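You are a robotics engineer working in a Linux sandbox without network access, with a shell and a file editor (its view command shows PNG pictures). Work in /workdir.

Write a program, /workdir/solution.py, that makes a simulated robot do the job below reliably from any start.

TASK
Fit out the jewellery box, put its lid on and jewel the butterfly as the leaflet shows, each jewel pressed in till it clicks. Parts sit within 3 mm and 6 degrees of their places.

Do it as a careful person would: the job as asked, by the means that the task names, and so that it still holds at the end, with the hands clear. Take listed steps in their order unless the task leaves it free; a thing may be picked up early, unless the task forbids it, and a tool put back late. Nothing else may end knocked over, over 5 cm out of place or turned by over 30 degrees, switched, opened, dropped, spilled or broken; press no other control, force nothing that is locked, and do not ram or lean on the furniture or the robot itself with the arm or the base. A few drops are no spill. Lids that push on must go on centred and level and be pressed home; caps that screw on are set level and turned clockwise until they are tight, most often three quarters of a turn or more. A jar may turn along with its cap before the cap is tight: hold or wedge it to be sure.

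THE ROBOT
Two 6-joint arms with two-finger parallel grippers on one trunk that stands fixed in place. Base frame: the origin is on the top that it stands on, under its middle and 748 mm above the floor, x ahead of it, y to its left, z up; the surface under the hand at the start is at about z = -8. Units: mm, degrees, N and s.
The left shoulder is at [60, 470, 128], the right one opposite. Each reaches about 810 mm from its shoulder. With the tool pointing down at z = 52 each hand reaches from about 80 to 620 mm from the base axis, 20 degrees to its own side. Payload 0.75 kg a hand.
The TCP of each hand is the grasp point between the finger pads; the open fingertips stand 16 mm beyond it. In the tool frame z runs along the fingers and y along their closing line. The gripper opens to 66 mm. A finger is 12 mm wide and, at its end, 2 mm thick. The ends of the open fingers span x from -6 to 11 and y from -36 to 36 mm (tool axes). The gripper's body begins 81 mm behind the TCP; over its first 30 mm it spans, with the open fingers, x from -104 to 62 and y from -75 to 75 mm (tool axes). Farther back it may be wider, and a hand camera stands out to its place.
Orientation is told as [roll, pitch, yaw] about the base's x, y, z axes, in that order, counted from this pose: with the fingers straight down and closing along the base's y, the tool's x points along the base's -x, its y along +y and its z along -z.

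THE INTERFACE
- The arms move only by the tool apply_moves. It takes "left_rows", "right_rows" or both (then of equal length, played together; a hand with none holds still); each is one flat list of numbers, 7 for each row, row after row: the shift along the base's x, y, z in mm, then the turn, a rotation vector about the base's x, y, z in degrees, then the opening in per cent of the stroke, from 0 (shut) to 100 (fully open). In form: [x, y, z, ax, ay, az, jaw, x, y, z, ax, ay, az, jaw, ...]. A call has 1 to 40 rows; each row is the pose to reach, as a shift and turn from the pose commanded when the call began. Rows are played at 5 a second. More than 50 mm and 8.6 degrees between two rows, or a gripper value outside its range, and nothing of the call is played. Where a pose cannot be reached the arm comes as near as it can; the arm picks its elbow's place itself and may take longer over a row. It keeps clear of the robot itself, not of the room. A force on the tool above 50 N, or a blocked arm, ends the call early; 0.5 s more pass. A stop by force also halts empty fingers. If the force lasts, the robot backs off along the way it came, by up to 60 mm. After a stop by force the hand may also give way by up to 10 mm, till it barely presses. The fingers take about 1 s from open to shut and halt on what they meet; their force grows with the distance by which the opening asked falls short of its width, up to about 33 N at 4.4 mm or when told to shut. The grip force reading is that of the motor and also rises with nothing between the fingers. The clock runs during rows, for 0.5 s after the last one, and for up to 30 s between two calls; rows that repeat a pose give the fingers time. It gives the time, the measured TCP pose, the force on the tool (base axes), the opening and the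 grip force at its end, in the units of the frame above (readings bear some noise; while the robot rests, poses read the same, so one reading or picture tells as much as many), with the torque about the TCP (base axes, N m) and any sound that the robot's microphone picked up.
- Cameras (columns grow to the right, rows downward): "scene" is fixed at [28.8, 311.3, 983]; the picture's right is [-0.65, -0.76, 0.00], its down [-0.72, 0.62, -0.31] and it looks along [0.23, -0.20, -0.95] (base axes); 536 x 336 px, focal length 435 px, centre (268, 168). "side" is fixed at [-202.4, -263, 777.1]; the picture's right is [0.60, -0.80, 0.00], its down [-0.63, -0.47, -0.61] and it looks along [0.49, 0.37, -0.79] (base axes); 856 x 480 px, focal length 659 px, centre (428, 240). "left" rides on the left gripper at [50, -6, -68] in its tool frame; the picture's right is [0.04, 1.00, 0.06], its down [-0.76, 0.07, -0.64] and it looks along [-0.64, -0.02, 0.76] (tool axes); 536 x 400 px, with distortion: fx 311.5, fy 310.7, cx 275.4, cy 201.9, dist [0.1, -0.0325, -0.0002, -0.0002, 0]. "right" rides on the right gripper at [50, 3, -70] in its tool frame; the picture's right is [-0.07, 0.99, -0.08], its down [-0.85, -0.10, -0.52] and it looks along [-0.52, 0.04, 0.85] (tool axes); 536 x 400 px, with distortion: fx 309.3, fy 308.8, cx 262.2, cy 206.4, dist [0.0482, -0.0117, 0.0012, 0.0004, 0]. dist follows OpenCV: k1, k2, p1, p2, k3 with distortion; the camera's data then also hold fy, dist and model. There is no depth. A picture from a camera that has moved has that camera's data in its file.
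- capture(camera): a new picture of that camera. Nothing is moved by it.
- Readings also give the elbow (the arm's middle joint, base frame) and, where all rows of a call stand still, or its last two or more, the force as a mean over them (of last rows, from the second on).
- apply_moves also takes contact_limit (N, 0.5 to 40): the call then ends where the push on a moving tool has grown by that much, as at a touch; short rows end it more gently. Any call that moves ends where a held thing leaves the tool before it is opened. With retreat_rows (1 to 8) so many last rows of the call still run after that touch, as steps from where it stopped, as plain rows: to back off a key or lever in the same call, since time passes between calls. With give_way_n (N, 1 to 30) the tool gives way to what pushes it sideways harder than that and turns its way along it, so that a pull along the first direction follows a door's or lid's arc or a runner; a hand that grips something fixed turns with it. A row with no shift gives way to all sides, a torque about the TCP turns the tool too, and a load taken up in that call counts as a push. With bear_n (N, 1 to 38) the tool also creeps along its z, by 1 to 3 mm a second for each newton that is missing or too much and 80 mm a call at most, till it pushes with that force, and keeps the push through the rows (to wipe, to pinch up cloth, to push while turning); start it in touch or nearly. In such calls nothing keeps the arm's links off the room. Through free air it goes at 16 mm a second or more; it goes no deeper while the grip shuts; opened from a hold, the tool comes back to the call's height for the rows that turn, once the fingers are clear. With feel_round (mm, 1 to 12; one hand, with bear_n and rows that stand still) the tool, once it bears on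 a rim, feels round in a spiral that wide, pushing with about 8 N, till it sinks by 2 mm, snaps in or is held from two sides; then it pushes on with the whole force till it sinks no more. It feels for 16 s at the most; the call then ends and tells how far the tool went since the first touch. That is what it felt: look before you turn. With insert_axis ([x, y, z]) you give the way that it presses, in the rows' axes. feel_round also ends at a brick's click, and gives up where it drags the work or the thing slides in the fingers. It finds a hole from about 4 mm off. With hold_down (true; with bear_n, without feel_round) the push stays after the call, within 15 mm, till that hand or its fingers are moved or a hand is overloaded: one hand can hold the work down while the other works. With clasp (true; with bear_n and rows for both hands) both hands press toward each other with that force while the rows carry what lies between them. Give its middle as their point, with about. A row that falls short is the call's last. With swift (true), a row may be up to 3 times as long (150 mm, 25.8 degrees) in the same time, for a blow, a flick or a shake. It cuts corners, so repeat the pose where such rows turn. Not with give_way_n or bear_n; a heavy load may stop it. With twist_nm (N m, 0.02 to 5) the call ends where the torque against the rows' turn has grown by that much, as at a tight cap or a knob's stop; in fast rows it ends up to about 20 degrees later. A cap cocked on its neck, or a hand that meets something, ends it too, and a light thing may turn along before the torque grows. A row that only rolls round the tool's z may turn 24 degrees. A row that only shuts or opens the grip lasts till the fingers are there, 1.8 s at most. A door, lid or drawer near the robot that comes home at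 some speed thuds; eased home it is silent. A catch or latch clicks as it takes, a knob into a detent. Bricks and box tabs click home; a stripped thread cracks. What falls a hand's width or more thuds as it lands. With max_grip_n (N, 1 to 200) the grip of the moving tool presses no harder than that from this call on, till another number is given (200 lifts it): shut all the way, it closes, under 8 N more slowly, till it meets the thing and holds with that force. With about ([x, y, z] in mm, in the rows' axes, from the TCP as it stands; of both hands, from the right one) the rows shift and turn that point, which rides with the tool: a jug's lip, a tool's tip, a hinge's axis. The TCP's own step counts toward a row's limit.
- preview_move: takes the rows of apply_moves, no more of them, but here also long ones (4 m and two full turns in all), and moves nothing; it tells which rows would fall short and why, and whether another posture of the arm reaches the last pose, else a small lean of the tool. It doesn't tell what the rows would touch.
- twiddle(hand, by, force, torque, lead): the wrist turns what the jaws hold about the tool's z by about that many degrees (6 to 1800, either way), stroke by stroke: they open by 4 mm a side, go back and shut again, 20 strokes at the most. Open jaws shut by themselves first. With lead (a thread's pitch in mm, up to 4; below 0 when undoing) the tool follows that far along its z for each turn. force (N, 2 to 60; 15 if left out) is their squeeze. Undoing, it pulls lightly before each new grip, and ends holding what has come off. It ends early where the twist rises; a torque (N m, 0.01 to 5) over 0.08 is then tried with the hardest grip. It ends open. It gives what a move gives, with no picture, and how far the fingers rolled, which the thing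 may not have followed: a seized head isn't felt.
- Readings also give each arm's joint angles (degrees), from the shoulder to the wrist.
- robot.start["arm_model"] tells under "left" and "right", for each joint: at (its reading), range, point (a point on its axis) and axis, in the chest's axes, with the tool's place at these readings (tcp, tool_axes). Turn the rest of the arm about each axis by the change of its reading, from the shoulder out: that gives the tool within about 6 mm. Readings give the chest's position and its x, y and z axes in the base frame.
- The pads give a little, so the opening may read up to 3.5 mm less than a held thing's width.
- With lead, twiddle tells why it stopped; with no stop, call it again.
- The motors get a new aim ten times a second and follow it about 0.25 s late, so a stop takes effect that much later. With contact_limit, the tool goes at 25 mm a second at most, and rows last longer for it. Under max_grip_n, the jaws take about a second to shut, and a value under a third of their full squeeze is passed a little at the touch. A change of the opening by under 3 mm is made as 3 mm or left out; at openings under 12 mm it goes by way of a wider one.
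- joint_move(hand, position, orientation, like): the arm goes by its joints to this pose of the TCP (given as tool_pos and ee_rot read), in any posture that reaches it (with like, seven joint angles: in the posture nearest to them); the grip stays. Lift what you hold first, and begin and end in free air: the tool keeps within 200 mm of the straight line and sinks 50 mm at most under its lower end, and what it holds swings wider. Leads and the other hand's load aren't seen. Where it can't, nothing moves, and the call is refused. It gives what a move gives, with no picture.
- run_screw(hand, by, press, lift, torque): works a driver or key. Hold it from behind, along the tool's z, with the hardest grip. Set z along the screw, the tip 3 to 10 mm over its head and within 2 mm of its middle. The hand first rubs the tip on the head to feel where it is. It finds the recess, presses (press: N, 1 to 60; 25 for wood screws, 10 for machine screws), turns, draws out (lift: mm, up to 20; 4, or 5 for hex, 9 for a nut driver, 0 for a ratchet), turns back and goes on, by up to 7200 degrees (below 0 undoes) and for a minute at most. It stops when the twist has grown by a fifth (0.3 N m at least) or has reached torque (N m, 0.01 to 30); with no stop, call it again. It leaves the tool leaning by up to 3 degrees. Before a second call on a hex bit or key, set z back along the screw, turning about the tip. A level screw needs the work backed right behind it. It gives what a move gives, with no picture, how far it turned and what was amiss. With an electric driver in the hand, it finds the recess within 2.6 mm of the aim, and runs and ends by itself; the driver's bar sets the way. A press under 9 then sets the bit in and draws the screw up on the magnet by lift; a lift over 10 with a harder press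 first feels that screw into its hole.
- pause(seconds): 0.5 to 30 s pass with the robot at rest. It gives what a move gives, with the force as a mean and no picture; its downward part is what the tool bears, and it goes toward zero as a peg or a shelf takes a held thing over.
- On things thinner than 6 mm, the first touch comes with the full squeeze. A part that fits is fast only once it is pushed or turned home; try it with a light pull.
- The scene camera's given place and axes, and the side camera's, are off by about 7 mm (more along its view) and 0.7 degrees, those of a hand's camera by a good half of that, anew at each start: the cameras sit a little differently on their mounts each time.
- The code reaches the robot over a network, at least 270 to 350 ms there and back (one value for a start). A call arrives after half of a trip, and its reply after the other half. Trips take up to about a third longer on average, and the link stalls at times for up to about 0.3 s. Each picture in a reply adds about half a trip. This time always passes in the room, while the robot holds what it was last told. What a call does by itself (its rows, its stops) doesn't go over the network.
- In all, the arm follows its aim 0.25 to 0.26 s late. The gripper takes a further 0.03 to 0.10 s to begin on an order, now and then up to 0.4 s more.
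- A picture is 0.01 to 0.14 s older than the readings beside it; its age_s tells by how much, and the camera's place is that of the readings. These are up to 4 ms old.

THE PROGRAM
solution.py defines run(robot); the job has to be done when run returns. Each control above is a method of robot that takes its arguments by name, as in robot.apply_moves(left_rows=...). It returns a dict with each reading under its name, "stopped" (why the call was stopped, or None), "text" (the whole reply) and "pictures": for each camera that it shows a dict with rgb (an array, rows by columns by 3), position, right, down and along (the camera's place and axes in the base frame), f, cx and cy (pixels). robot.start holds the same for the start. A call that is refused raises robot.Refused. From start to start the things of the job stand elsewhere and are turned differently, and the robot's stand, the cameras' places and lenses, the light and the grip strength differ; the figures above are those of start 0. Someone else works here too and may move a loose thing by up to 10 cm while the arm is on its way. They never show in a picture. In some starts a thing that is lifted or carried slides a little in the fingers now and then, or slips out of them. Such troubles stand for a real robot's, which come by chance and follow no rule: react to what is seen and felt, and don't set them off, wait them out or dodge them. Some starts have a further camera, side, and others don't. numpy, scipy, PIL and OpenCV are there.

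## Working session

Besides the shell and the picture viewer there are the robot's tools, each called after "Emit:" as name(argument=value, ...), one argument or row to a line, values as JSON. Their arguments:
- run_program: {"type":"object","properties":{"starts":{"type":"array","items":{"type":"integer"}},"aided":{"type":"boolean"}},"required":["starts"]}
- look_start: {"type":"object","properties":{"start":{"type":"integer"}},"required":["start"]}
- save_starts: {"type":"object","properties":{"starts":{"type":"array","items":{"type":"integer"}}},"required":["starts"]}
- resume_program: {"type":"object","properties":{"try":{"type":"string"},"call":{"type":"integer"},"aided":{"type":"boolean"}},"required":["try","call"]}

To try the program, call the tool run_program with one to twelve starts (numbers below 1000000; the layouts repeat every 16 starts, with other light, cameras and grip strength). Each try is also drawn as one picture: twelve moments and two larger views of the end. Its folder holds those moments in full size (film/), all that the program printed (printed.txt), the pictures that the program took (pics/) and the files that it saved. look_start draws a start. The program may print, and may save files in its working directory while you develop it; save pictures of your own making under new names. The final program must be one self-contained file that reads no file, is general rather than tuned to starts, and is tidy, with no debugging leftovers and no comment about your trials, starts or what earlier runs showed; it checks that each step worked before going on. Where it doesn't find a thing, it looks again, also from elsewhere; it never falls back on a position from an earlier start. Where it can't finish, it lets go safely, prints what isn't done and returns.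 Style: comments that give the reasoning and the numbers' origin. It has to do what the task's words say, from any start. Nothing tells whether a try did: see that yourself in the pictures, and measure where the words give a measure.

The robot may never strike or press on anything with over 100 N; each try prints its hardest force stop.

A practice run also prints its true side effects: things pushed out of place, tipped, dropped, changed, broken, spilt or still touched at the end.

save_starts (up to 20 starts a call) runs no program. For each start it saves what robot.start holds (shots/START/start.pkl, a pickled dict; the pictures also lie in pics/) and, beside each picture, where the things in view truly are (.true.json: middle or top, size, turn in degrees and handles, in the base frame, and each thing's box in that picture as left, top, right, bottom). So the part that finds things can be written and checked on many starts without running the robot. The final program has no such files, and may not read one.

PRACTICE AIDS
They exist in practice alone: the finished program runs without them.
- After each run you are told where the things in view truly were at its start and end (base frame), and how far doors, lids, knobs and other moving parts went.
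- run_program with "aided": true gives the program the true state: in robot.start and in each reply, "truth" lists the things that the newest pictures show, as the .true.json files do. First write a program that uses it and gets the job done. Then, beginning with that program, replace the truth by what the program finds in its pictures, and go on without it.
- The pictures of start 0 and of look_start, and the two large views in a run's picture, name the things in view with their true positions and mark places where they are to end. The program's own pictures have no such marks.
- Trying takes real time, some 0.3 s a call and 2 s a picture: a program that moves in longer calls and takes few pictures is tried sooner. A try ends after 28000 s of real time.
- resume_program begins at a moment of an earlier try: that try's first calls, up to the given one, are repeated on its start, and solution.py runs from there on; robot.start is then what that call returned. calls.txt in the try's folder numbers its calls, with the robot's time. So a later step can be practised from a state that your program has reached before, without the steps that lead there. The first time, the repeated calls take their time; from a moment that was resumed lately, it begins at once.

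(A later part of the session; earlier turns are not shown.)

Emit:
run_program(
  starts=[208,209,210,211,212,213,214,215,217,218,220,221],
  aided=true,
)

```text
start 208: the program ran to its end; ended at 2844 s after 1213 calls; force stops 0; side effects: none; picture: runs/033_start208/film.png
truly, at the start (base frame, mm): walnut jewellery box middle [338.0, 182.0, 17.0], turned -143.0 degrees; butterfly lid middle [277.0, 400.0, 10.0], turned 4.0 degrees; long divider middle [343.0, -77.0, 17.0], turned 97.0 degrees; short divider middle [368.0, -31.0, 17.0], turned 97.0 degrees; short divider middle [398.0, -28.0, 17.0], turned 97.0 degrees; purple ring pad middle [397.0, -137.0, 18.0], turned -96.0 degrees; large teal jewel middle [246.0, -4.0, 7.0], turned 81.0 degrees; large teal jewel middle [293.0, -40.0, 7.0], turned 119.0 degrees; small pink jewel middle [302.0, -124.0, 7.0], turned -120.0 degrees; small pink jewel middle [256.0, -87.0, 7.0], turned -37.0 degrees; small blue jewel middle [277.0, 46.0, 1.0], turned -121.0 degrees; small blue jewel middle [288.0, 1.0, 7.0], turned -81.0 degrees; large purple jewel middle [221.0, -186.0, 2.0], turned 109.0 degrees; large purple jewel middle [298.0, -82.0, 7.0], turned -164.0 degrees; small teal jewel middle [261.0, -129.0, 7.0], turned -123.0 degrees; small teal jewel middle [307.0, -166.0, 7.0], turned -96.0 degrees
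truly, at the end (base frame, mm): walnut jewellery box middle [342.0, 179.0, 17.0], turned -144.0 degrees; butterfly lid middle [342.0, 179.0, 54.0], turned -144.0 degrees; long divider middle [342.0, 179.0, 16.0], turned 36.0 degrees; short divider middle [318.0, 162.0, 16.0], turned 126.0 degrees; short divider middle [365.0, 196.0, 16.0], turned 126.0 degrees; purple ring pad middle [324.0, 205.0, 17.0], turned -143.0 degrees; large teal jewel middle [314.0, 111.0, 56.0], turned 58.0 degrees; large teal jewel middle [414.0, 185.0, 56.0], turned -174.0 degrees; small pink jewel middle [378.0, 180.0, 56.0], turned 171.0 degrees; small pink jewel middle [330.0, 145.0, 56.0], turned 75.0 degrees; small blue jewel middle [301.0, 136.0, 56.0], turned 36.0 degrees; small blue jewel middle [395.0, 205.0, 56.0], turned 75.0 degrees; large purple jewel middle [282.0, 177.0, 56.0], turned 146.0 degrees; large purple jewel middle [362.0, 236.0, 56.0], turned 127.0 degrees; small teal jewel middle [312.0, 176.0, 56.0], turned -27.0 degrees; small teal jewel middle [353.0, 207.0, 56.0], turned -165.0 degrees
the long divider is nowhere to be seen; looking again
the long divider is nowhere to be seen; looking again
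the long divider is nowhere to be seen; looking again
the short divider has shifted in the fingers; looking again
done 15 calls 1213 cpu 293

start 209: the program ran to its end; ended at 2233 s after 950 calls; force stops 0; side effects: none; picture: runs/033_start209/film.png
truly, at the start (base frame, mm): walnut jewellery box middle [312.0, 174.0, 23.0], turned 175.0 degrees; butterfly lid middle [324.0, 387.0, 16.0], turned -46.0 degrees; long divider middle [306.0, -86.0, 23.0], turned 81.0 degrees; short divider middle [356.0, -48.0, 23.0], turned 86.0 degrees; short divider middle [398.0, -56.0, 23.0], turned 86.0 degrees; purple ring pad middle [389.0, -180.0, 25.0], turned -61.0 degrees; large teal jewel middle [282.0, 41.0, 8.0], turned 176.0 degrees; large teal jewel middle [280.0, -42.0, 13.0], turned 167.0 degrees; small pink jewel middle [159.0, -132.0, 7.0], turned 119.0 degrees; small pink jewel middle [327.0, 40.0, 8.0], turned -40.0 degrees; small blue jewel middle [274.0, -126.0, 13.0], turned 117.0 degrees; small blue jewel middle [297.0, -198.0, 8.0], turned 60.0 degrees; large purple jewel middle [247.0, -192.0, 8.0], turned -44.0 degrees; large purple jewel middle [277.0, -84.0, 13.0], turned 26.0 degrees; small teal jewel middle [238.0, -39.0, 13.0], turned 108.0 degrees; small teal jewel middle [414.0, -56.0, 8.0], turned 24.0 degrees
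truly, at the end (base frame, mm): walnut jewellery box middle [314.0, 175.0, 23.0], turned 174.0 degrees; butterfly lid middle [314.0, 174.0, 60.0], turned 174.0 degrees; long divider middle [314.0, 175.0, 22.0], turned 174.0 degrees; short divider middle [343.0, 172.0, 22.0], turned -96.0 degrees; short divider middle [285.0, 178.0, 22.0], turned -96.0 degrees; purple ring pad middle [318.0, 203.0, 23.0], turned -2.0 degrees; large teal jewel middle [249.0, 143.0, 62.0], turned -26.0 degrees; large teal jewel middle [372.0, 130.0, 62.0], turned -154.0 degrees; small pink jewel middle [342.0, 151.0, 62.0], turned 160.0 degrees; small pink jewel middle [282.0, 158.0, 62.0], turned -47.0 degrees; small blue jewel middle [371.0, 158.0, 62.0], turned 6.0 degrees; small blue jewel middle [255.0, 171.0, 62.0], turned -20.0 degrees; large purple jewel middle [368.0, 203.0, 62.0], turned 75.0 degrees; large purple jewel middle [268.0, 214.0, 62.0], turned -84.0 degrees; small teal jewel middle [290.0, 193.0, 62.0], turned 12.0 degrees; small teal jewel middle [342.0, 188.0, 62.0], turned -161.0 degrees
done 15 calls 950 cpu 107

start 210: the program ran to its end; ended at 2156 s after 921 calls; force stops 0; side effects: none; picture: runs/033_start210/film.png
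truly, at the start (base frame, mm): walnut jewellery box middle [218.0, 207.0, 23.0], turned -175.0 degrees; butterfly lid middle [275.0, 429.0, 17.0], turned 66.0 degrees; long divider middle [292.0, -86.0, 23.0], turned 92.0 degrees; short divider middle [321.0, -43.0, 23.0], turned 92.0 degrees; short divider middle [351.0, -42.0, 23.0], turned 92.0 degrees; purple ring pad middle [358.0, -176.0, 25.0], turned -74.0 degrees; large teal jewel middle [306.0, 49.0, 8.0], turned -93.0 degrees; large teal jewel middle [208.0, -174.0, 14.0], turned 151.0 degrees; small pink jewel middle [243.0, -4.0, 13.0], turned -138.0 degrees; small pink jewel middle [248.0, -130.0, 13.0], turned 55.0 degrees; small blue jewel middle [353.0, 50.0, 8.0], turned 170.0 degrees; small blue jewel middle [270.0, -222.0, 8.0], turned 50.0 degrees; large purple jewel middle [246.0, -88.0, 14.0], turned -151.0 degrees; large purple jewel middle [212.0, 42.0, 8.0], turned -27.0 degrees; small teal jewel middle [206.0, -132.0, 13.0], turned -20.0 degrees; small teal jewel middle [204.0, -90.0, 13.0], turned 64.0 degrees
truly, at the end (base frame, mm): walnut jewellery box middle [218.0, 206.0, 23.0], turned -175.0 degrees; butterfly lid middle [218.0, 207.0, 61.0], turned -175.0 degrees; long divider middle [218.0, 206.0, 22.0], turned -175.0 degrees; short divider middle [247.0, 208.0, 22.0], turned 95.0 degrees; short divider middle [189.0, 204.0, 22.0], turned 95.0 degrees; purple ring pad middle [215.0, 235.0, 24.0], turned -179.0 degrees; large teal jewel middle [283.0, 174.0, 63.0], turned -59.0 degrees; large teal jewel middle [159.0, 164.0, 63.0], turned -139.0 degrees; small pink jewel middle [250.0, 190.0, 62.0], turned -133.0 degrees; small pink jewel middle [190.0, 185.0, 62.0], turned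 -86.0 degrees; small blue jewel middle [161.0, 193.0, 62.0], turned -36.0 degrees; small blue jewel middle [277.0, 202.0, 62.0], turned -13.0 degrees; large purple jewel middle [265.0, 245.0, 63.0], turned -72.0 degrees; large purple jewel middle [165.0, 237.0, 63.0], turned 67.0 degrees; small teal jewel middle [243.0, 225.0, 62.0], turned -175.0 degrees; small teal jewel middle [191.0, 221.0, 62.0], turned 114.0 degrees
done 15 calls 921 cpu 105

start 211: the program ran to its end; ended at 2126 s after 889 calls; force stops 0; side effects: none; picture: runs/033_start211/film.png
truly, at the start (base frame, mm): walnut jewellery box middle [291.0, 21.0, 19.0], turned -154.0 degrees; butterfly lid middle [212.0, 249.0, 12.0], turned -12.0 degrees; long divider middle [323.0, -256.0, 19.0], turned 95.0 degrees; short divider middle [349.0, -211.0, 19.0], turned 95.0 degrees; short divider middle [378.0, -209.0, 19.0], turned 95.0 degrees; purple ring pad middle [377.0, -304.0, 21.0], turned 97.0 degrees; large teal jewel middle [229.0, -129.0, 4.0], turned 102.0 degrees; large teal jewel middle [277.0, -260.0, 9.0], turned -87.0 degrees; small pink jewel middle [231.0, -223.0, 9.0], turned 17.0 degrees; small pink jewel middle [239.0, -306.0, 9.0], turned 93.0 degrees; small blue jewel middle [269.0, -177.0, 9.0], turned 46.0 degrees; small blue jewel middle [285.0, -344.0, 9.0], turned 178.0 degrees; large purple jewel middle [243.0, -348.0, 9.0], turned 152.0 degrees; large purple jewel middle [273.0, -219.0, 9.0], turned 146.0 degrees; small teal jewel middle [281.0, -302.0, 9.0], turned 4.0 degrees; small teal jewel middle [235.0, -264.0, 9.0], turned 104.0 degrees
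truly, at the end (base frame, mm): walnut jewellery box middle [291.0, 23.0, 19.0], turned -154.0 degrees; butterfly lid middle [291.0, 23.0, 56.0], turned -154.0 degrees; long divider middle [291.0, 23.0, 18.0], turned 26.0 degrees; short divider middle [317.0, 36.0, 18.0], turned 116.0 degrees; short divider middle [264.0, 10.0, 18.0], turned 116.0 degrees; purple ring pad middle [278.0, 47.0, 19.0], turned 26.0 degrees; large teal jewel middle [363.0, 15.0, 58.0], turned -8.0 degrees; large teal jewel middle [252.0, -38.0, 58.0], turned -122.0 degrees; small pink jewel middle [327.0, 18.0, 58.0], turned 72.0 degrees; small pink jewel middle [273.0, -8.0, 58.0], turned -2.0 degrees; small blue jewel middle [243.0, -11.0, 58.0], turned 131.0 degrees; small blue jewel middle [348.0, 39.0, 58.0], turned 99.0 degrees; large purple jewel middle [322.0, 75.0, 58.0], turned 59.0 degrees; large purple jewel middle [231.0, 32.0, 58.0], turned 7.0 degrees; small teal jewel middle [308.0, 48.0, 58.0], turned -107.0 degrees; small teal jewel middle [261.0, 26.0, 58.0], turned 175.0 degrees
the long divider has shifted in the fingers; looking again
done 15 calls 889 cpu 89

start 212: the program ran to its end; ended at 1738 s after 785 calls; force stops 0; side effects: none; picture: runs/033_start212/film.png
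truly, at the start (base frame, mm): walnut jewellery box middle [271.0, 318.0, 18.0], turned 177.0 degrees; butterfly lid middle [224.0, 609.0, 12.0], turned 105.0 degrees; long divider middle [311.0, 49.0, 19.0], turned 91.0 degrees; short divider middle [340.0, 91.0, 19.0], turned 91.0 degrees; short divider middle [370.0, 92.0, 19.0], turned 91.0 degrees; purple ring pad middle [405.0, -47.0, 15.0], turned -9.0 degrees; large teal jewel middle [202.0, 181.0, 4.0], turned 103.0 degrees; large teal jewel middle [354.0, 182.0, 4.0], turned -94.0 degrees; small pink jewel middle [223.0, 48.0, 8.0], turned -60.0 degrees; small pink jewel middle [298.0, 177.0, 3.0], turned -121.0 degrees; small blue jewel middle [222.0, 90.0, 8.0], turned -28.0 degrees; small blue jewel middle [224.0, 6.0, 8.0], turned 80.0 degrees; large purple jewel middle [224.0, -36.0, 9.0], turned -120.0 degrees; large purple jewel middle [264.0, 90.0, 9.0], turned -134.0 degrees; small teal jewel middle [266.0, -36.0, 8.0], turned 27.0 degrees; small teal jewel middle [266.0, 6.0, 8.0], turned -106.0 degrees
truly, at the end (base frame, mm): walnut jewellery box middle [271.0, 317.0, 18.0], turned 177.0 degrees; butterfly lid middle [272.0, 317.0, 56.0], turned 177.0 degrees; long divider middle [271.0, 318.0, 17.0], turned 177.0 degrees; short divider middle [242.0, 319.0, 17.0], turned 87.0 degrees; short divider middle [300.0, 316.0, 17.0], turned -93.0 degrees; purple ring pad middle [273.0, 346.0, 19.0], turned -2.0 degrees; large teal jewel middle [208.0, 282.0, 58.0], turned 10.0 degrees; large teal jewel middle [332.0, 276.0, 58.0], turned -97.0 degrees; small pink jewel middle [301.0, 296.0, 57.0], turned -63.0 degrees; small pink jewel middle [241.0, 299.0, 57.0], turned 56.0 degrees; small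 blue jewel middle [329.0, 305.0, 57.0], turned 148.0 degrees; small blue jewel middle [213.0, 310.0, 57.0], turned 105.0 degrees; large purple jewel middle [323.0, 349.0, 58.0], turned 102.0 degrees; large purple jewel middle [223.0, 354.0, 58.0], turned -4.0 degrees; small teal jewel middle [299.0, 332.0, 57.0], turned -142.0 degrees; small teal jewel middle [247.0, 335.0, 57.0], turned -95.0 degrees
done 15 calls 785 cpu 85

start 213: the program ran to its end; ended at 1879 s after 805 calls; force stops 0; side effects: none; picture: runs/033_start213/film.png
truly, at the start (base frame, mm): walnut jewellery box middle [219.0, 3.0, 16.0], turned 91.0 degrees; butterfly lid middle [222.0, 268.0, 10.0], turned -76.0 degrees; long divider middle [295.0, -300.0, 16.0], turned 85.0 degrees; short divider middle [328.0, -260.0, 16.0], turned 85.0 degrees; short divider middle [348.0, -263.0, 16.0], turned 86.0 degrees; purple ring pad middle [344.0, -388.0, 18.0], turned 41.0 degrees; large teal jewel middle [211.0, -176.0, 1.0], turned 92.0 degrees; large teal jewel middle [249.0, -296.0, 7.0], turned -151.0 degrees; small pink jewel middle [203.0, -334.0, 6.0], turned 103.0 degrees; small pink jewel middle [293.0, -156.0, 1.0], turned -77.0 degrees; small blue jewel middle [207.0, -292.0, 6.0], turned 124.0 degrees; small blue jewel middle [242.0, -379.0, 6.0], turned -168.0 degrees; large purple jewel middle [200.0, -376.0, 7.0], turned 13.0 degrees; large purple jewel middle [252.0, -254.0, 7.0], turned 44.0 degrees; small teal jewel middle [211.0, -250.0, 6.0], turned 167.0 degrees; small teal jewel middle [245.0, -338.0, 6.0], turned 80.0 degrees
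truly, at the end (base frame, mm): walnut jewellery box middle [219.0, 2.0, 16.0], turned 92.0 degrees; butterfly lid middle [220.0, 3.0, 54.0], turned 92.0 degrees; long divider middle [219.0, 2.0, 15.0], turned 92.0 degrees; short divider middle [220.0, -27.0, 15.0], turned 2.0 degrees; short divider middle [218.0, 31.0, 15.0], turned 2.0 degrees; purple ring pad middle [249.0, 4.0, 17.0], turned -88.0 degrees; large teal jewel middle [184.0, -60.0, 56.0], turned -131.0 degrees; large teal jewel middle [180.0, 63.0, 56.0], turned -180.0 degrees; small pink jewel middle [199.0, 32.0, 55.0], turned 164.0 degrees; small pink jewel middle [201.0, -28.0, 55.0], turned -151.0 degrees; small blue jewel middle [208.0, 60.0, 55.0], turned 66.0 degrees; small blue jewel middle [211.0, -56.0, 55.0], turned 104.0 degrees; large purple jewel middle [255.0, -46.0, 56.0], turned -104.0 degrees; large purple jewel middle [252.0, 54.0, 56.0], turned 106.0 degrees; small teal jewel middle [235.0, 29.0, 55.0], turned 93.0 degrees; small teal jewel middle [236.0, -23.0, 55.0], turned -173.0 degrees
done 15 calls 805 cpu 85

start 214: the program ran to its end; ended at 4231 s after 1649 calls; force stops 0; side effects: none; picture: runs/033_start214/film.png
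truly, at the start (base frame, mm): walnut jewellery box middle [310.0, 168.0, 20.0], turned 152.0 degrees; butterfly lid middle [287.0, 452.0, 13.0], turned -54.0 degrees; long divider middle [309.0, -76.0, 20.0], turned 87.0 degrees; short divider middle [341.0, -36.0, 20.0], turned 87.0 degrees; short divider middle [371.0, -38.0, 20.0], turned 87.0 degrees; purple ring pad middle [356.0, -196.0, 18.0], turned -41.0 degrees; large teal jewel middle [265.0, -32.0, 10.0], turned 88.0 degrees; large teal jewel middle [263.0, -74.0, 10.0], turned 115.0 degrees; small pink jewel middle [261.0, -116.0, 10.0], turned -97.0 degrees; small pink jewel middle [290.0, 55.0, 4.0], turned -116.0 degrees; small blue jewel middle [223.0, -30.0, 10.0], turned -132.0 degrees; small blue jewel middle [263.0, -184.0, 3.0], turned -80.0 degrees; large purple jewel middle [200.0, -213.0, 5.0], turned 145.0 degrees; large purple jewel middle [226.0, 12.0, 10.0], turned -141.0 degrees; small teal jewel middle [219.0, -113.0, 10.0], turned 147.0 degrees; small teal jewel middle [397.0, 52.0, 4.0], turned -180.0 degrees
truly, at the end (base frame, mm): walnut jewellery box middle [310.0, 168.0, 20.0], turned 152.0 degrees; butterfly lid middle [310.0, 167.0, 57.0], turned 152.0 degrees; long divider middle [310.0, 167.0, 19.0], turned 152.0 degrees; short divider middle [336.0, 153.0, 19.0], turned 62.0 degrees; short divider middle [284.0, 182.0, 19.0], turned -118.0 degrees; purple ring pad middle [323.0, 194.0, 20.0], turned -33.0 degrees; large teal jewel middle [265.0, -32.0, 10.0], turned 88.0 degrees; large teal jewel middle [263.0, -74.0, 10.0], turned 115.0 degrees; small pink jewel middle [327.0, 135.0, 59.0], turned 54.0 degrees; small pink jewel middle [274.0, 163.0, 59.0], turned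 -24.0 degrees; small blue jewel middle [254.0, 185.0, 59.0], turned -70.0 degrees; small blue jewel middle [24.0, -49.0, 3.0], turned 120.0 degrees; large purple jewel middle [200.0, -213.0, 5.0], turned 145.0 degrees; large purple jewel middle [225.0, 12.0, 10.0], turned -142.0 degrees; small teal jewel middle [295.0, 193.0, 58.0], turned -148.0 degrees; small teal jewel middle [341.0, 168.0, 59.0], turned 1.0 degrees
the fingers met something on their way to the jewel; looking again
the fingers met something on their way to the jewel; looking again
the left camera cannot get a view of [712.  57.  10.]; looking again
the left arm fell short: out of reach; looking again
the jewel is no longer where it was; looking again
the left arm fell short: out of reach; looking again
the left arm fell short: out of reach; looking again
the left arm fell short: out of reach; looking again
done 10 calls 1649 cpu 585

start 215: the program ran to its end; ended at 2229 s after 969 calls; force stops 0; side effects: none; picture: runs/033_start215/film.png
truly, at the start (base frame, mm): walnut jewellery box middle [297.0, 223.0, 20.0], turned 91.0 degrees; butterfly lid middle [263.0, 436.0, 13.0], turned -168.0 degrees; long divider middle [274.0, -89.0, 20.0], turned 95.0 degrees; short divider middle [300.0, -44.0, 20.0], turned 95.0 degrees; short divider middle [330.0, -42.0, 20.0], turned 95.0 degrees; purple ring pad middle [352.0, -182.0, 21.0], turned 48.0 degrees; large teal jewel middle [193.0, -180.0, 10.0], turned -32.0 degrees; large teal jewel middle [228.0, -93.0, 10.0], turned -164.0 degrees; small pink jewel middle [186.0, -97.0, 10.0], turned -144.0 degrees; small pink jewel middle [309.0, 54.0, 4.0], turned -131.0 degrees; small blue jewel middle [203.0, 45.0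, 4.0], turned 141.0 degrees; small blue jewel middle [231.0, -135.0, 10.0], turned -140.0 degrees; large purple jewel middle [178.0, -13.0, 10.0], turned 166.0 degrees; large purple jewel middle [163.0, 37.0, 5.0], turned -177.0 degrees; small teal jewel middle [190.0, -139.0, 10.0], turned -64.0 degrees; small teal jewel middle [235.0, -177.0, 10.0], turned 41.0 degrees
truly, at the end (base frame, mm): walnut jewellery box middle [297.0, 223.0, 20.0], turned 91.0 degrees; butterfly lid middle [297.0, 222.0, 57.0], turned 91.0 degrees; long divider middle [297.0, 223.0, 19.0], turned -89.0 degrees; short divider middle [298.0, 193.0, 19.0], turned -179.0 degrees; short divider middle [296.0, 251.0, 19.0], turned -179.0 degrees; purple ring pad middle [324.0, 223.0, 20.0], turned -89.0 degrees; large teal jewel middle [260.0, 160.0, 59.0], turned 119.0 degrees; large teal jewel middle [258.0, 284.0, 59.0], turned -134.0 degrees; small pink jewel middle [278.0, 192.0, 59.0], turned -41.0 degrees; small pink jewel middle [277.0, 252.0, 59.0], turned -100.0 degrees; small blue jewel middle [288.0, 164.0, 59.0], turned 75.0 degrees; small blue jewel middle [286.0, 280.0, 59.0], turned -35.0 degrees; large purple jewel middle [332.0, 173.0, 59.0], turned -118.0 degrees; large purple jewel middle [330.0, 273.0, 59.0], turned -177.0 degrees; small teal jewel middle [313.0, 196.0, 59.0], turned 167.0 degrees; small teal jewel middle [313.0, 248.0, 59.0], turned 2.0 degrees
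done 15 calls 969 cpu 143

start 217: the program ran to its end; ended at 2011 s after 882 calls; force stops 0; side effects: none; picture: runs/033_start217/film.png
truly, at the start (base frame, mm): walnut jewellery box middle [348.0, 143.0, 18.0], turned -179.0 degrees; butterfly lid middle [345.0, 354.0, 11.0], turned 56.0 degrees; long divider middle [332.0, -59.0, 18.0], turned 86.0 degrees; short divider middle [365.0, -19.0, 18.0], turned 86.0 degrees; short divider middle [407.0, -16.0, 18.0], turned 85.0 degrees; purple ring pad middle [374.0, -128.0, 20.0], turned 63.0 degrees; large teal jewel middle [289.0, -14.0, 9.0], turned 126.0 degrees; large teal jewel middle [286.0, -56.0, 9.0], turned 59.0 degrees; small pink jewel middle [212.0, -118.0, 2.0], turned -156.0 degrees; small pink jewel middle [284.0, -98.0, 8.0], turned 144.0 degrees; small blue jewel middle [244.0, -53.0, 8.0], turned 3.0 degrees; small blue jewel middle [343.0, -194.0, 3.0], turned -178.0 degrees; large purple jewel middle [239.0, -137.0, 9.0], turned 164.0 degrees; large purple jewel middle [250.0, 31.0, 9.0], turned -175.0 degrees; small teal jewel middle [292.0, 28.0, 8.0], turned 17.0 degrees; small teal jewel middle [247.0, -11.0, 8.0], turned -35.0 degrees
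truly, at the end (base frame, mm): walnut jewellery box middle [349.0, 143.0, 18.0], turned -179.0 degrees; butterfly lid middle [349.0, 143.0, 55.0], turned -178.0 degrees; long divider middle [349.0, 143.0, 17.0], turned -179.0 degrees; short divider middle [320.0, 142.0, 17.0], turned 91.0 degrees; short divider middle [377.0, 144.0, 17.0], turned -89.0 degrees; purple ring pad middle [348.0, 172.0, 18.0], turned 1.0 degrees; large teal jewel middle [288.0, 103.0, 58.0], turned -67.0 degrees; large teal jewel middle [412.0, 106.0, 58.0], turned -44.0 degrees; small pink jewel middle [380.0, 123.0, 57.0], turned 1.0 degrees; small pink jewel middle [320.0, 122.0, 57.0], turned -140.0 degrees; small blue jewel middle [408.0, 134.0, 57.0], turned -72.0 degrees; small blue jewel middle [292.0, 131.0, 57.0], turned 3.0 degrees; large purple jewel middle [398.0, 178.0, 58.0], turned -90.0 degrees; large purple jewel middle [298.0, 175.0, 58.0], turned -70.0 degrees; small teal jewel middle [375.0, 159.0, 57.0], turned -41.0 degrees; small teal jewel middle [323.0, 158.0, 57.0], turned -93.0 degrees
done 15 calls 882 cpu 99

start 218: the program ran to its end; ended at 2076 s after 916 calls; force stops 0; side effects: none; picture: runs/033_start218/film.png
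truly, at the start (base frame, mm): walnut jewellery box middle [213.0, 184.0, 24.0], turned -85.0 degrees; butterfly lid middle [285.0, 423.0, 18.0], turned -106.0 degrees; long divider middle [294.0, -84.0, 24.0], turned 86.0 degrees; short divider middle [326.0, -44.0, 24.0], turned 88.0 degrees; short divider middle [356.0, -45.0, 24.0], turned 88.0 degrees; purple ring pad middle [332.0, -142.0, 26.0], turned -178.0 degrees; large teal jewel middle [167.0, 32.0, 10.0], turned -16.0 degrees; large teal jewel middle [296.0, 49.0, 10.0], turned -174.0 degrees; small pink jewel middle [290.0, -238.0, 8.0], turned -160.0 degrees; small pink jewel middle [250.0, 39.0, 9.0], turned -36.0 degrees; small blue jewel middle [247.0, -125.0, 14.0], turned -124.0 degrees; small blue jewel middle [206.0, -81.0, 14.0], turned -5.0 degrees; large purple jewel middle [203.0, -165.0, 15.0], turned 110.0 degrees; large purple jewel middle [250.0, -41.0, 15.0], turned 21.0 degrees; small teal jewel middle [208.0, -39.0, 14.0], turned 71.0 degrees; small teal jewel middle [245.0, -167.0, 14.0], turned -23.0 degrees
truly, at the end (base frame, mm): walnut jewellery box middle [213.0, 184.0, 24.0], turned -85.0 degrees; butterfly lid middle [214.0, 183.0, 62.0], turned -85.0 degrees; long divider middle [213.0, 184.0, 23.0], turned -85.0 degrees; short divider middle [216.0, 155.0, 23.0], turned -175.0 degrees; short divider middle [211.0, 213.0, 23.0], turned -175.0 degrees; purple ring pad middle [182.0, 182.0, 25.0], turned -83.0 degrees; large teal jewel middle [257.0, 125.0, 64.0], turned 3.0 degrees; large teal jewel middle [246.0, 248.0, 64.0], turned 175.0 degrees; small pink jewel middle [231.0, 215.0, 63.0], turned 63.0 degrees; small pink jewel middle [236.0, 155.0, 63.0],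 turned -32.0 degrees; small blue jewel middle [218.0, 242.0, 63.0], turned 155.0 degrees; small blue jewel middle [229.0, 126.0, 63.0], turned 149.0 degrees; large purple jewel middle [175.0, 230.0, 64.0], turned 164.0 degrees; large purple jewel middle [184.0, 130.0, 64.0], turned 99.0 degrees; small teal jewel middle [200.0, 156.0, 63.0], turned 1.0 degrees; small teal jewel middle [195.0, 208.0, 63.0], turned -14.0 degrees
done 15 calls 916 cpu 106

start 220: the program ran to its end; ended at 1760 s after 728 calls; force stops 0; side effects: none; picture: runs/033_start220/film.png
truly, at the start (base frame, mm): walnut jewellery box middle [266.0, 6.0, 17.0], turned 172.0 degrees; butterfly lid middle [245.0, 264.0, 11.0], turned 120.0 degrees; long divider middle [331.0, -241.0, 17.0], turned 91.0 degrees; short divider middle [360.0, -198.0, 17.0], turned 91.0 degrees; short divider middle [401.0, -206.0, 17.0], turned 90.0 degrees; purple ring pad middle [379.0, -306.0, 19.0], turned 18.0 degrees; large teal jewel middle [241.0, -159.0, 8.0], turned -161.0 degrees; large teal jewel middle [246.0, -327.0, 8.0], turned -145.0 degrees; small pink jewel middle [245.0, -285.0, 7.0], turned -70.0 degrees; small pink jewel middle [283.0, -158.0, 7.0], turned 36.0 degrees; small blue jewel middle [220.0, -114.0, 2.0], turned -27.0 degrees; small blue jewel middle [300.0, -353.0, 2.0], turned -14.0 degrees; large purple jewel middle [285.0, -242.0, 8.0], turned 58.0 degrees; large purple jewel middle [275.0, -114.0, 3.0], turned -162.0 degrees; small teal jewel middle [287.0, -284.0, 7.0], turned 168.0 degrees; small teal jewel middle [390.0, -110.0, 2.0], turned 115.0 degrees
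truly, at the end (base frame, mm): walnut jewellery box middle [266.0, 7.0, 17.0], turned 172.0 degrees; butterfly lid middle [266.0, 7.0, 55.0], turned 171.0 degrees; long divider middle [266.0, 6.0, 16.0], turned 172.0 degrees; short divider middle [238.0, 11.0, 16.0], turned -98.0 degrees; short divider middle [295.0, 2.0, 16.0], turned -98.0 degrees; purple ring pad middle [270.0, 35.0, 18.0], turned 172.0 degrees; large teal jewel middle [321.0, -40.0, 57.0], turned -154.0 degrees; large teal jewel middle [199.0, -21.0, 57.0], turned -48.0 degrees; small pink jewel middle [233.0, -8.0, 56.0], turned -3.0 degrees; small pink jewel middle [292.0, -17.0, 56.0], turned 74.0 degrees; small blue jewel middle [207.0, 6.0, 56.0], turned -20.0 degrees; small blue jewel middle [322.0, -11.0, 56.0], turned 53.0 degrees; large purple jewel middle [320.0, 33.0, 57.0], turned -25.0 degrees; large purple jewel middle [221.0, 48.0, 57.0], turned -66.0 degrees; small teal jewel middle [242.0, 27.0, 56.0], turned -140.0 degrees; small teal jewel middle [294.0, 19.0, 56.0], turned -88.0 degrees
done 15 calls 728 cpu 80

start 221: the program ran to its end; ended at 2092 s after 902 calls; force stops 0; side effects: none; picture: runs/033_start221/film.png
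truly, at the start (base frame, mm): walnut jewellery box middle [263.0, 137.0, 21.0], turned 44.0 degrees; butterfly lid middle [284.0, 441.0, 15.0], turned -148.0 degrees; long divider middle [342.0, -87.0, 22.0], turned 93.0 degrees; short divider middle [370.0, -44.0, 22.0], turned 93.0 degrees; short divider middle [400.0, -42.0, 22.0], turned -87.0 degrees; purple ring pad middle [431.0, -198.0, 18.0], turned -40.0 degrees; large teal jewel middle [250.0, -7.0, 12.0], turned -103.0 degrees; large teal jewel middle [258.0, -175.0, 12.0], turned 58.0 degrees; small pink jewel middle [254.0, -91.0, 11.0], turned 5.0 degrees; small pink jewel middle [298.0, -131.0, 11.0], turned 100.0 degrees; small blue jewel middle [292.0, -5.0, 11.0], turned -87.0 degrees; small blue jewel middle [326.0, -208.0, 6.0], turned -53.0 degrees; large purple jewel middle [296.0, -89.0, 12.0], turned -51.0 degrees; large purple jewel middle [294.0, -47.0, 12.0], turned 5.0 degrees; small teal jewel middle [252.0, -49.0, 11.0], turned -44.0 degrees; small teal jewel middle [256.0, -133.0, 11.0], turned -161.0 degrees
truly, at the end (base frame, mm): walnut jewellery box middle [264.0, 136.0, 21.0], turned 44.0 degrees; butterfly lid middle [265.0, 137.0, 59.0], turned 44.0 degrees; long divider middle [264.0, 136.0, 20.0], turned 43.0 degrees; short divider middle [243.0, 115.0, 20.0], turned 134.0 degrees; short divider middle [285.0, 155.0, 20.0], turned -46.0 degrees; purple ring pad middle [284.0, 115.0, 22.0], turned -133.0 degrees; large teal jewel middle [193.0, 121.0, 61.0], turned -148.0 degrees; large teal jewel middle [283.0, 207.0, 61.0], turned -47.0 degrees; small pink jewel middle [272.0, 172.0, 60.0], turned 4.0 degrees; small pink jewel middle [229.0, 130.0, 60.0], turned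 -66.0 degrees; small blue jewel middle [216.0, 104.0, 60.0], turned -74.0 degrees; small blue jewel middle [300.0, 184.0, 60.0], turned 81.0 degrees; large purple jewel middle [252.0, 78.0, 61.0], turned -143.0 degrees; large purple jewel middle [324.0, 147.0, 61.0], turned -132.0 degrees; small teal jewel middle [294.0, 143.0, 60.0], turned 165.0 degrees; small teal jewel middle [257.0, 107.0, 60.0], turned -131.0 degrees
done 15 calls 902 cpu 96
```

```bash
cd /workdir && ls runs | tail -15 && cat runs/033_start214/notes.txt | tail -80 | cut -c1-260
```

```text
031_start206
031_start207
032_start194
033_start208
033_start209
033_start210
033_start211
033_start212
033_start213
033_start214
033_start215
033_start217
033_start218
033_start220
033_start221
1132 2838s TROUBLE the jewel is no longer where it was
1137 2849s TROUBLE the left arm fell short: out of reach
1140 2853s MARK 
1140 2853s ===== 4 lid
1144 2860s inspect left True ['lid'] [310.2 165.5  55.2] y151 t0 TRUE butterfly [310 167  57] y152 t0 off [0.3 0.5 0.3 0.  0.1 0.1]
1144 2860s MARK 
1144 2860s ===== 10 small blue jewel
1148 2871s inspect left FAILED ['small pin', 'small tea', 'small blu'] [666.2  76.9   3.7] y76 t131 TRUE small tea [341 168  59] y1 t0 
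1153 2885s inspect right FAILED ['small pin', 'small tea', 'small blu', 'large tea', 'large pur'] [ 244.6 -310.4   10.4] y0 t0 TRUE large pur [ 200 -213    5] y145 t180 
1157 2898s inspect right FAILED ['small pin', 'small tea', 'small blu', 'large tea', 'large pur'] [ 161.9 -366.9   10.4] y0 t0 TRUE large pur [ 200 -213    5] y145 t180 
1161 2908s inspect right FAILED ['small pin', 'small tea', 'small blu', 'large tea', 'large pur'] [ 262.8 -274.1   10.4] y0 t0 TRUE large pur [ 200 -213    5] y145 t180 
1166 2924s inspect left FAILED ['small pin', 'small tea', 'small blu', 'large tea', 'large pur'] [524.9 312.8  10.4] y0 t0 TRUE small tea [341 168  59] y1 t0 
1170 2934s inspect left FAILED ['small pin', 'small tea', 'small blu', 'large tea', 'large pur'] [688.3 280.5  10.4] y0 t0 TRUE small tea [341 168  59] y1 t0 
1174 2944s inspect left FAILED ['small pin', 'small tea', 'small blu'] [586.9 296.9  13.4] y-178 t133 TRUE small tea [341 168  59] y1 t0 
1178 2954s inspect left FAILED ['small pin', 'small tea', 'small blu', 'large tea', 'large pur'] [555.2 373.3  10.4] y0 t0 TRUE small tea [341 168  59] y1 t0 
1217 3054s take_stock board [291.6 -77.   -4.8] y-94 t0 [224  11]1 [259 -74]1 [262 -32]1 [ 197 -213]2 [568  84]1 [558 139]1 [ 211 -362]5 [ 104 -362]5 [534 135]5 [566 115]5 [250 233]2 [291 132]5 [542  58]5 [327 192]5 [550  74]5 [ 356 -278]5 [ 441 -330]5 [347  7
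1222 3068s inspect right FAILED ['small pin', 'small tea', 'small blu', 'large tea', 'large pur'] [ 211.4 -362.8   10.4] y0 t0 TRUE large pur [ 200 -213    5] y145 t180 
1226 3080s inspect right FAILED ['small pin', 'small tea', 'small blu', 'large tea', 'large pur'] [ 104.5 -362.8   10.4] y0 t0 TRUE large pur [ 200 -213    5] y145 t180 
1231 3101s inspect left FAILED ['small pin', 'small tea', 'small blu', 'large tea', 'large pur'] [534.  135.3  10.4] y0 t0 TRUE small tea [341 168  59] y1 t0 
1235 3111s inspect left FAILED ['small pin', 'small tea', 'small blu', 'large tea', 'large pur'] [566.3 115.2  10.4] y0 t0 TRUE small tea [341 168  59] y1 t0 
1239 3121s inspect left FAILED ['small pin', 'small tea', 'small blu', 'large tea', 'large pur'] [291.  132.3  62.7] y0 t0 TRUE small pin [274 163  59] y-24 t0 
1243 3134s inspect left FAILED ['small pin', 'small tea', 'small blu', 'large tea', 'large pur'] [542.1  58.7  10.4] y0 t0 TRUE small pin [327 135  59] y54 t0 
1247 3144s inspect left FAILED ['small pin', 'small tea', 'small blu', 'large tea', 'large pur'] [327.3 192.8  62.7] y0 t0 TRUE small tea [341 168  59] y1 t0 
1255 3164s inspect left FAILED ['small pin', 'small tea', 'small blu', 'large tea', 'large pur'] [550.1  74.8  10.4] y0 t0 TRUE small tea [341 168  59] y1 t0 
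1260 3184s inspect right FAILED ['small pin', 'small tea', 'small blu', 'large tea', 'large pur'] [ 356.6 -278.1   10.4] y0 t0 TRUE large pur [ 200 -213    5] y145 t180 
1264 3195s inspect right FAILED ['small pin', 'small tea', 'small blu', 'large tea', 'large pur'] [ 441.2 -330.5   10.4] y0 t0 TRUE large pur [ 200 -213    5] y145 t180 
1269 3212s inspect left FAILED ['small pin', 'small tea', 'small blu', 'large tea', 'large pur'] [347.5  79.8  62.7] y0 t0 TRUE small pin [327 135  59] y54 t0 
1274 3230s inspect right FAILED ['small pin', 'small tea', 'small blu', 'large tea', 'large pur'] [  11.7 -362.8   10.4] y0 t0 TRUE large pur [ 200 -213    5] y145 t180 
1278 3244s inspect right FAILED ['small pin', 'small tea', 'small blu', 'large tea', 'large pur'] [ 415.  -280.1   10.4] y0 t0 TRUE large pur [ 200 -213    5] y145 t180 
1346 3394s take_stock board [290.8 -76.7  -4.9] y-94 t0 [222  14]5 [262 -32]5 [258 -74]5 [ 198 -211]5 [613  70]5 [256 200]5 [ -88 -326]5 [603 334]5 [680 314]5 [522 268]5 [-180  -48]5 [ 280 -401]5 [605 147]5 [591 264]5 [549 121]5 [555 278]5 [621 113]5 [589 316]
1350 3403s inspect left True ['large pur'] [224.   11.8   9.7] y0 t0 TRUE large pur [225  12  10] y-142 t0 
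1354 3414s inspect left True ['large tea'] [262.5 -32.7   9.5] y0 t0 TRUE large tea [265 -32  10] y88 t0 
1358 3424s inspect left True ['large tea'] [259.8 -74.5   9.6] y0 t0 TRUE large tea [263 -74  10] y115 t0 
1363 3441s inspect right True ['large tea', 'large pur'] [ 197.7 -214.     5.1] y180 t180 TRUE large pur [ 200 -213    5] y145 t180 
1368 3457s inspect left FAILED ['small pin', 'small tea', 'small blu', 'large tea', 'large pur'] [613.7  70.8  10.4] y0 t0 TRUE small tea [341 168  59] y1 t0 
1376 3479s inspect left FAILED ['small pin', 'small tea', 'small blu', 'large tea', 'large pur'] [256.8 200.8  62.7] y0 t0 TRUE small blu [254 185  59] y-70 t0 
1381 3498s inspect right FAILED ['small pin', 'small tea', 'small blu', 'large tea', 'large pur'] [ -88.1 -326.5   10.4] y0 t0 TRUE small blu [ 24 -49   3] y120 t93 
1386 3516s inspect left FAILED ['small pin', 'small tea', 'small blu', 'large tea', 'large pur'] [603.6 334.9  10.4] y0 t0 TRUE small tea [341 168  59] y1 t0 
1390 3526s inspect left FAILED ['small pin', 'small tea', 'small blu', 'large tea', 'large pur'] [680.2 314.8  10.4] y0 t0 TRUE small tea [341 168  59] y1 t0 
1394 3543s inspect left FAILED ['small pin', 'small tea', 'small blu', 'large tea', 'large pur'] [522.9 268.4  10.4] y0 t0 TRUE small tea [341 168  59] y1 t0 
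1395 3551s TROUBLE the left arm fell short: out of reach
1404 3568s track lid 4 True 1.00/507 [ 0.1 -0.   0.1 -0.  -0.  -0. ]
1404 3568s locate lid [310.7 165.7  55. ] y151 t0 TRUE butterfly [310 167  57] y152 t0
1404 3568s MARK 
1404 3568s ===== 4 lid
1408 3574s inspect left True ['lid'] [310.6 165.3  55.1] y151 t0 TRUE butterfly [310 167  57] y152 t0 off [-0.4  0.   0.2 -0.   0.  -0. ]
1408 3574s MARK 
1408 3574s ===== 10 small blue jewel
1413 3590s inspect right FAILED ['small pin', 'small tea', 'small blu', 'large tea', 'large pur'] [ 280.9 -401.1   10.4] y0 t0 TRUE large pur [ 200 -213    5] y145 t180 
1418 3605s inspect left FAILED ['small pin', 'small tea', 'small blu', 'large tea', 'large pur'] [605.6 147.4  10.4] y0 t0 TRUE small tea [341 168  59] y1 t0 
1422 3616s inspect left FAILED ['small pin', 'small tea', 'small blu', 'large tea', 'large pur'] [591.5 264.4  10.4] y0 t0 TRUE small tea [341 168  59] y1 t0 
1426 3627s inspect left FAILED ['small pin', 'small tea', 'small blu', 'large tea', 'large pur'] [549.1 121.2  10.4] y0 t0 TRUE small tea [341 168  59] y1 t0 
1434 3646s inspect left FAILED ['small pin', 'small tea', 'small blu', 'large tea', 'large pur'] [555.2 278.5  10.4] y0 t0 TRUE small tea [341 168  59] y1 t0 
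1438 3655s inspect left FAILED ['small pin', 'small tea', 'small blu', 'large tea', 'large pur'] [621.7 113.1  10.4] y0 t0 TRUE small tea [341 168  59] y1 t0 
1442 3668s inspect left FAILED ['small pin', 'small tea', 'small blu', 'large tea', 'large pur'] [589.5 316.8  10.4] y0 t0 TRUE small tea [341 168  59] y1 t0 
1446 3678s inspect left FAILED ['small pin', 'small tea', 'small blu', 'large tea', 'large pur'] [603.6 302.7  10.4] y0 t0 TRUE small tea [341 168  59] y1 t0 
1450 3690s inspect left FAILED ['small pin', 'small tea', 'small blu', 'large tea', 'large pur'] [531.  330.9  10.4] y0 t0 TRUE small tea [341 168  59] y1 t0 
1458 3715s inspect left FAILED ['small pin', 'small tea', 'small blu', 'large tea', 'large pur'] [589.5  68.7  10.4] y0 t0 TRUE small tea [341 168  59] y1 t0 
1497 3818s take_stock board [291.8 -77.3  -4.8] y-94 t0 [223  11]1 [262 -32]1 [259 -74]1 [ 197 -214]2 [568  98]5 [ 322 -262]1 [562 143]5 [321 107]5 [538  84]5 [362 192]5 [ 209 -362]5 [ 378 -362]5 [402 166]5 [306 -78]5 [338 -38]5 [ 261 -276]1 [281 220]5 [532 13
1501 3826s inspect left FAILED ['small pin', 'small tea', 'small blu', 'large tea', 'large pur'] [568.3  98.8  10.4] y0 t0 TRUE small tea [341 168  59] y1 t0 
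1505 3835s inspect left FAILED ['small pin', 'small tea', 'small blu', 'large tea', 'large pur'] [562.2 143.2  10.4] y0 t0 TRUE small tea [341 168  59] y1 t0 
1509 3846s inspect left FAILED ['small pin', 'small tea', 'small blu', 'large tea', 'large pur'] [321.7 107.8  62.6] y0 t0 TRUE small pin [327 135  59] y54 t0 
1513 3861s inspect left FAILED ['small pin', 'small tea', 'small blu', 'large tea', 'large pur'] [538.   84.7  10.4] y0 t0 TRUE small tea [341 168  59] y1 t0 
1517 3872s inspect left FAILED ['small pin', 'small tea', 'small blu', 'large tea', 'large pur'] [362.  192.5  62.6] y0 t0 TRUE small tea [341 168  59] y1 t0 
1522 3886s inspect right FAILED ['small pin', 'small tea', 'small blu', 'large tea', 'large pur'] [ 209.3 -363.    10.4] y0 t0 TRUE large pur [ 200 -213    5] y145 t180 
1526 3898s inspect right FAILED ['small pin', 'small tea', 'small blu', 'large tea', 'large pur'] [ 378.7 -363.    10.4] y0 t0 TRUE large pur [ 200 -213    5] y145 t180 
1531 3916s inspect left FAILED ['small pin', 'small tea', 'small blu', 'large tea', 'large pur'] [402.3 166.3  62.6] y0 t0 TRUE small tea [341 168  59] y1 t0 
1536 3932s inspect right FAILED ['small pin', 'small tea', 'small blu', 'large tea', 'large pur'] [306.1 -78.6  10.4] y0 t0 TRUE large tea [263 -74  10] y115 t0 
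1541 3954s inspect left FAILED ['small pin', 'small tea', 'small blu', 'large tea', 'large pur'] [338.4 -38.3  10.4] y0 t0 TRUE large tea [265 -32  10] y88 t0 
1545 3965s inspect left FAILED ['small pin', 'small tea', 'small blu', 'large tea', 'large pur'] [281.3 220.8  62.6] y0 t0 TRUE small tea [295 193  58] y-148 t0 
1549 3980s inspect left FAILED ['small pin', 'small tea', 'small blu', 'large tea', 'large pur'] [532.  135.1  10.4] y0 t0 TRUE small tea [341 168  59] y1 t0 
1553 3990s inspect left FAILED ['small pin', 'small tea', 'small blu', 'large tea', 'large pur'] [351.9  85.7  62.6] y0 t0 TRUE small pin [327 135  59] y54 t0 
1558 4009s inspect right FAILED ['small pin', 'small tea', 'small blu', 'large tea', 'large pur'] [ 356.6 -278.3   10.4] y0 t0 TRUE large pur [ 200 -213    5] y145 t180 
1626 4160s take_stock board [290.9 -76.7  -5. ] y-94 t0 [222  14]5 [258 -74]5 [262 -32]5 [ 198 -211]5 [-144  129]5 [ 305 -413]5 [690 302]5 [599  88]5 [613  68]5 [585 332]5 [ -86 -326]5 [-237  587]5 [257 202]5 [603 334]5 [293 136]5 [167 365]5 [563 405]5 [581 13
1630 4169s inspect left True ['large pur'] [224.2  11.9   9.8] y0 t0 TRUE large pur [225  12  10] y-142 t0 
1634 4179s inspect left True ['large tea'] [259.8 -74.7   9.6] y0 t0 TRUE large tea [263 -74  10] y115 t0 
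1638 4190s inspect left True ['large tea'] [262.8 -32.8   9.6] y0 t0 TRUE large tea [265 -32  10] y88 t0 
1643 4207s inspect right True ['large tea', 'large pur'] [ 197.6 -213.7    5.1] y180 t180 TRUE large pur [ 200 -213    5] y145 t180 
1645 4220s TROUBLE the left arm fell short: out of reach
1649 4231s MARK end
```

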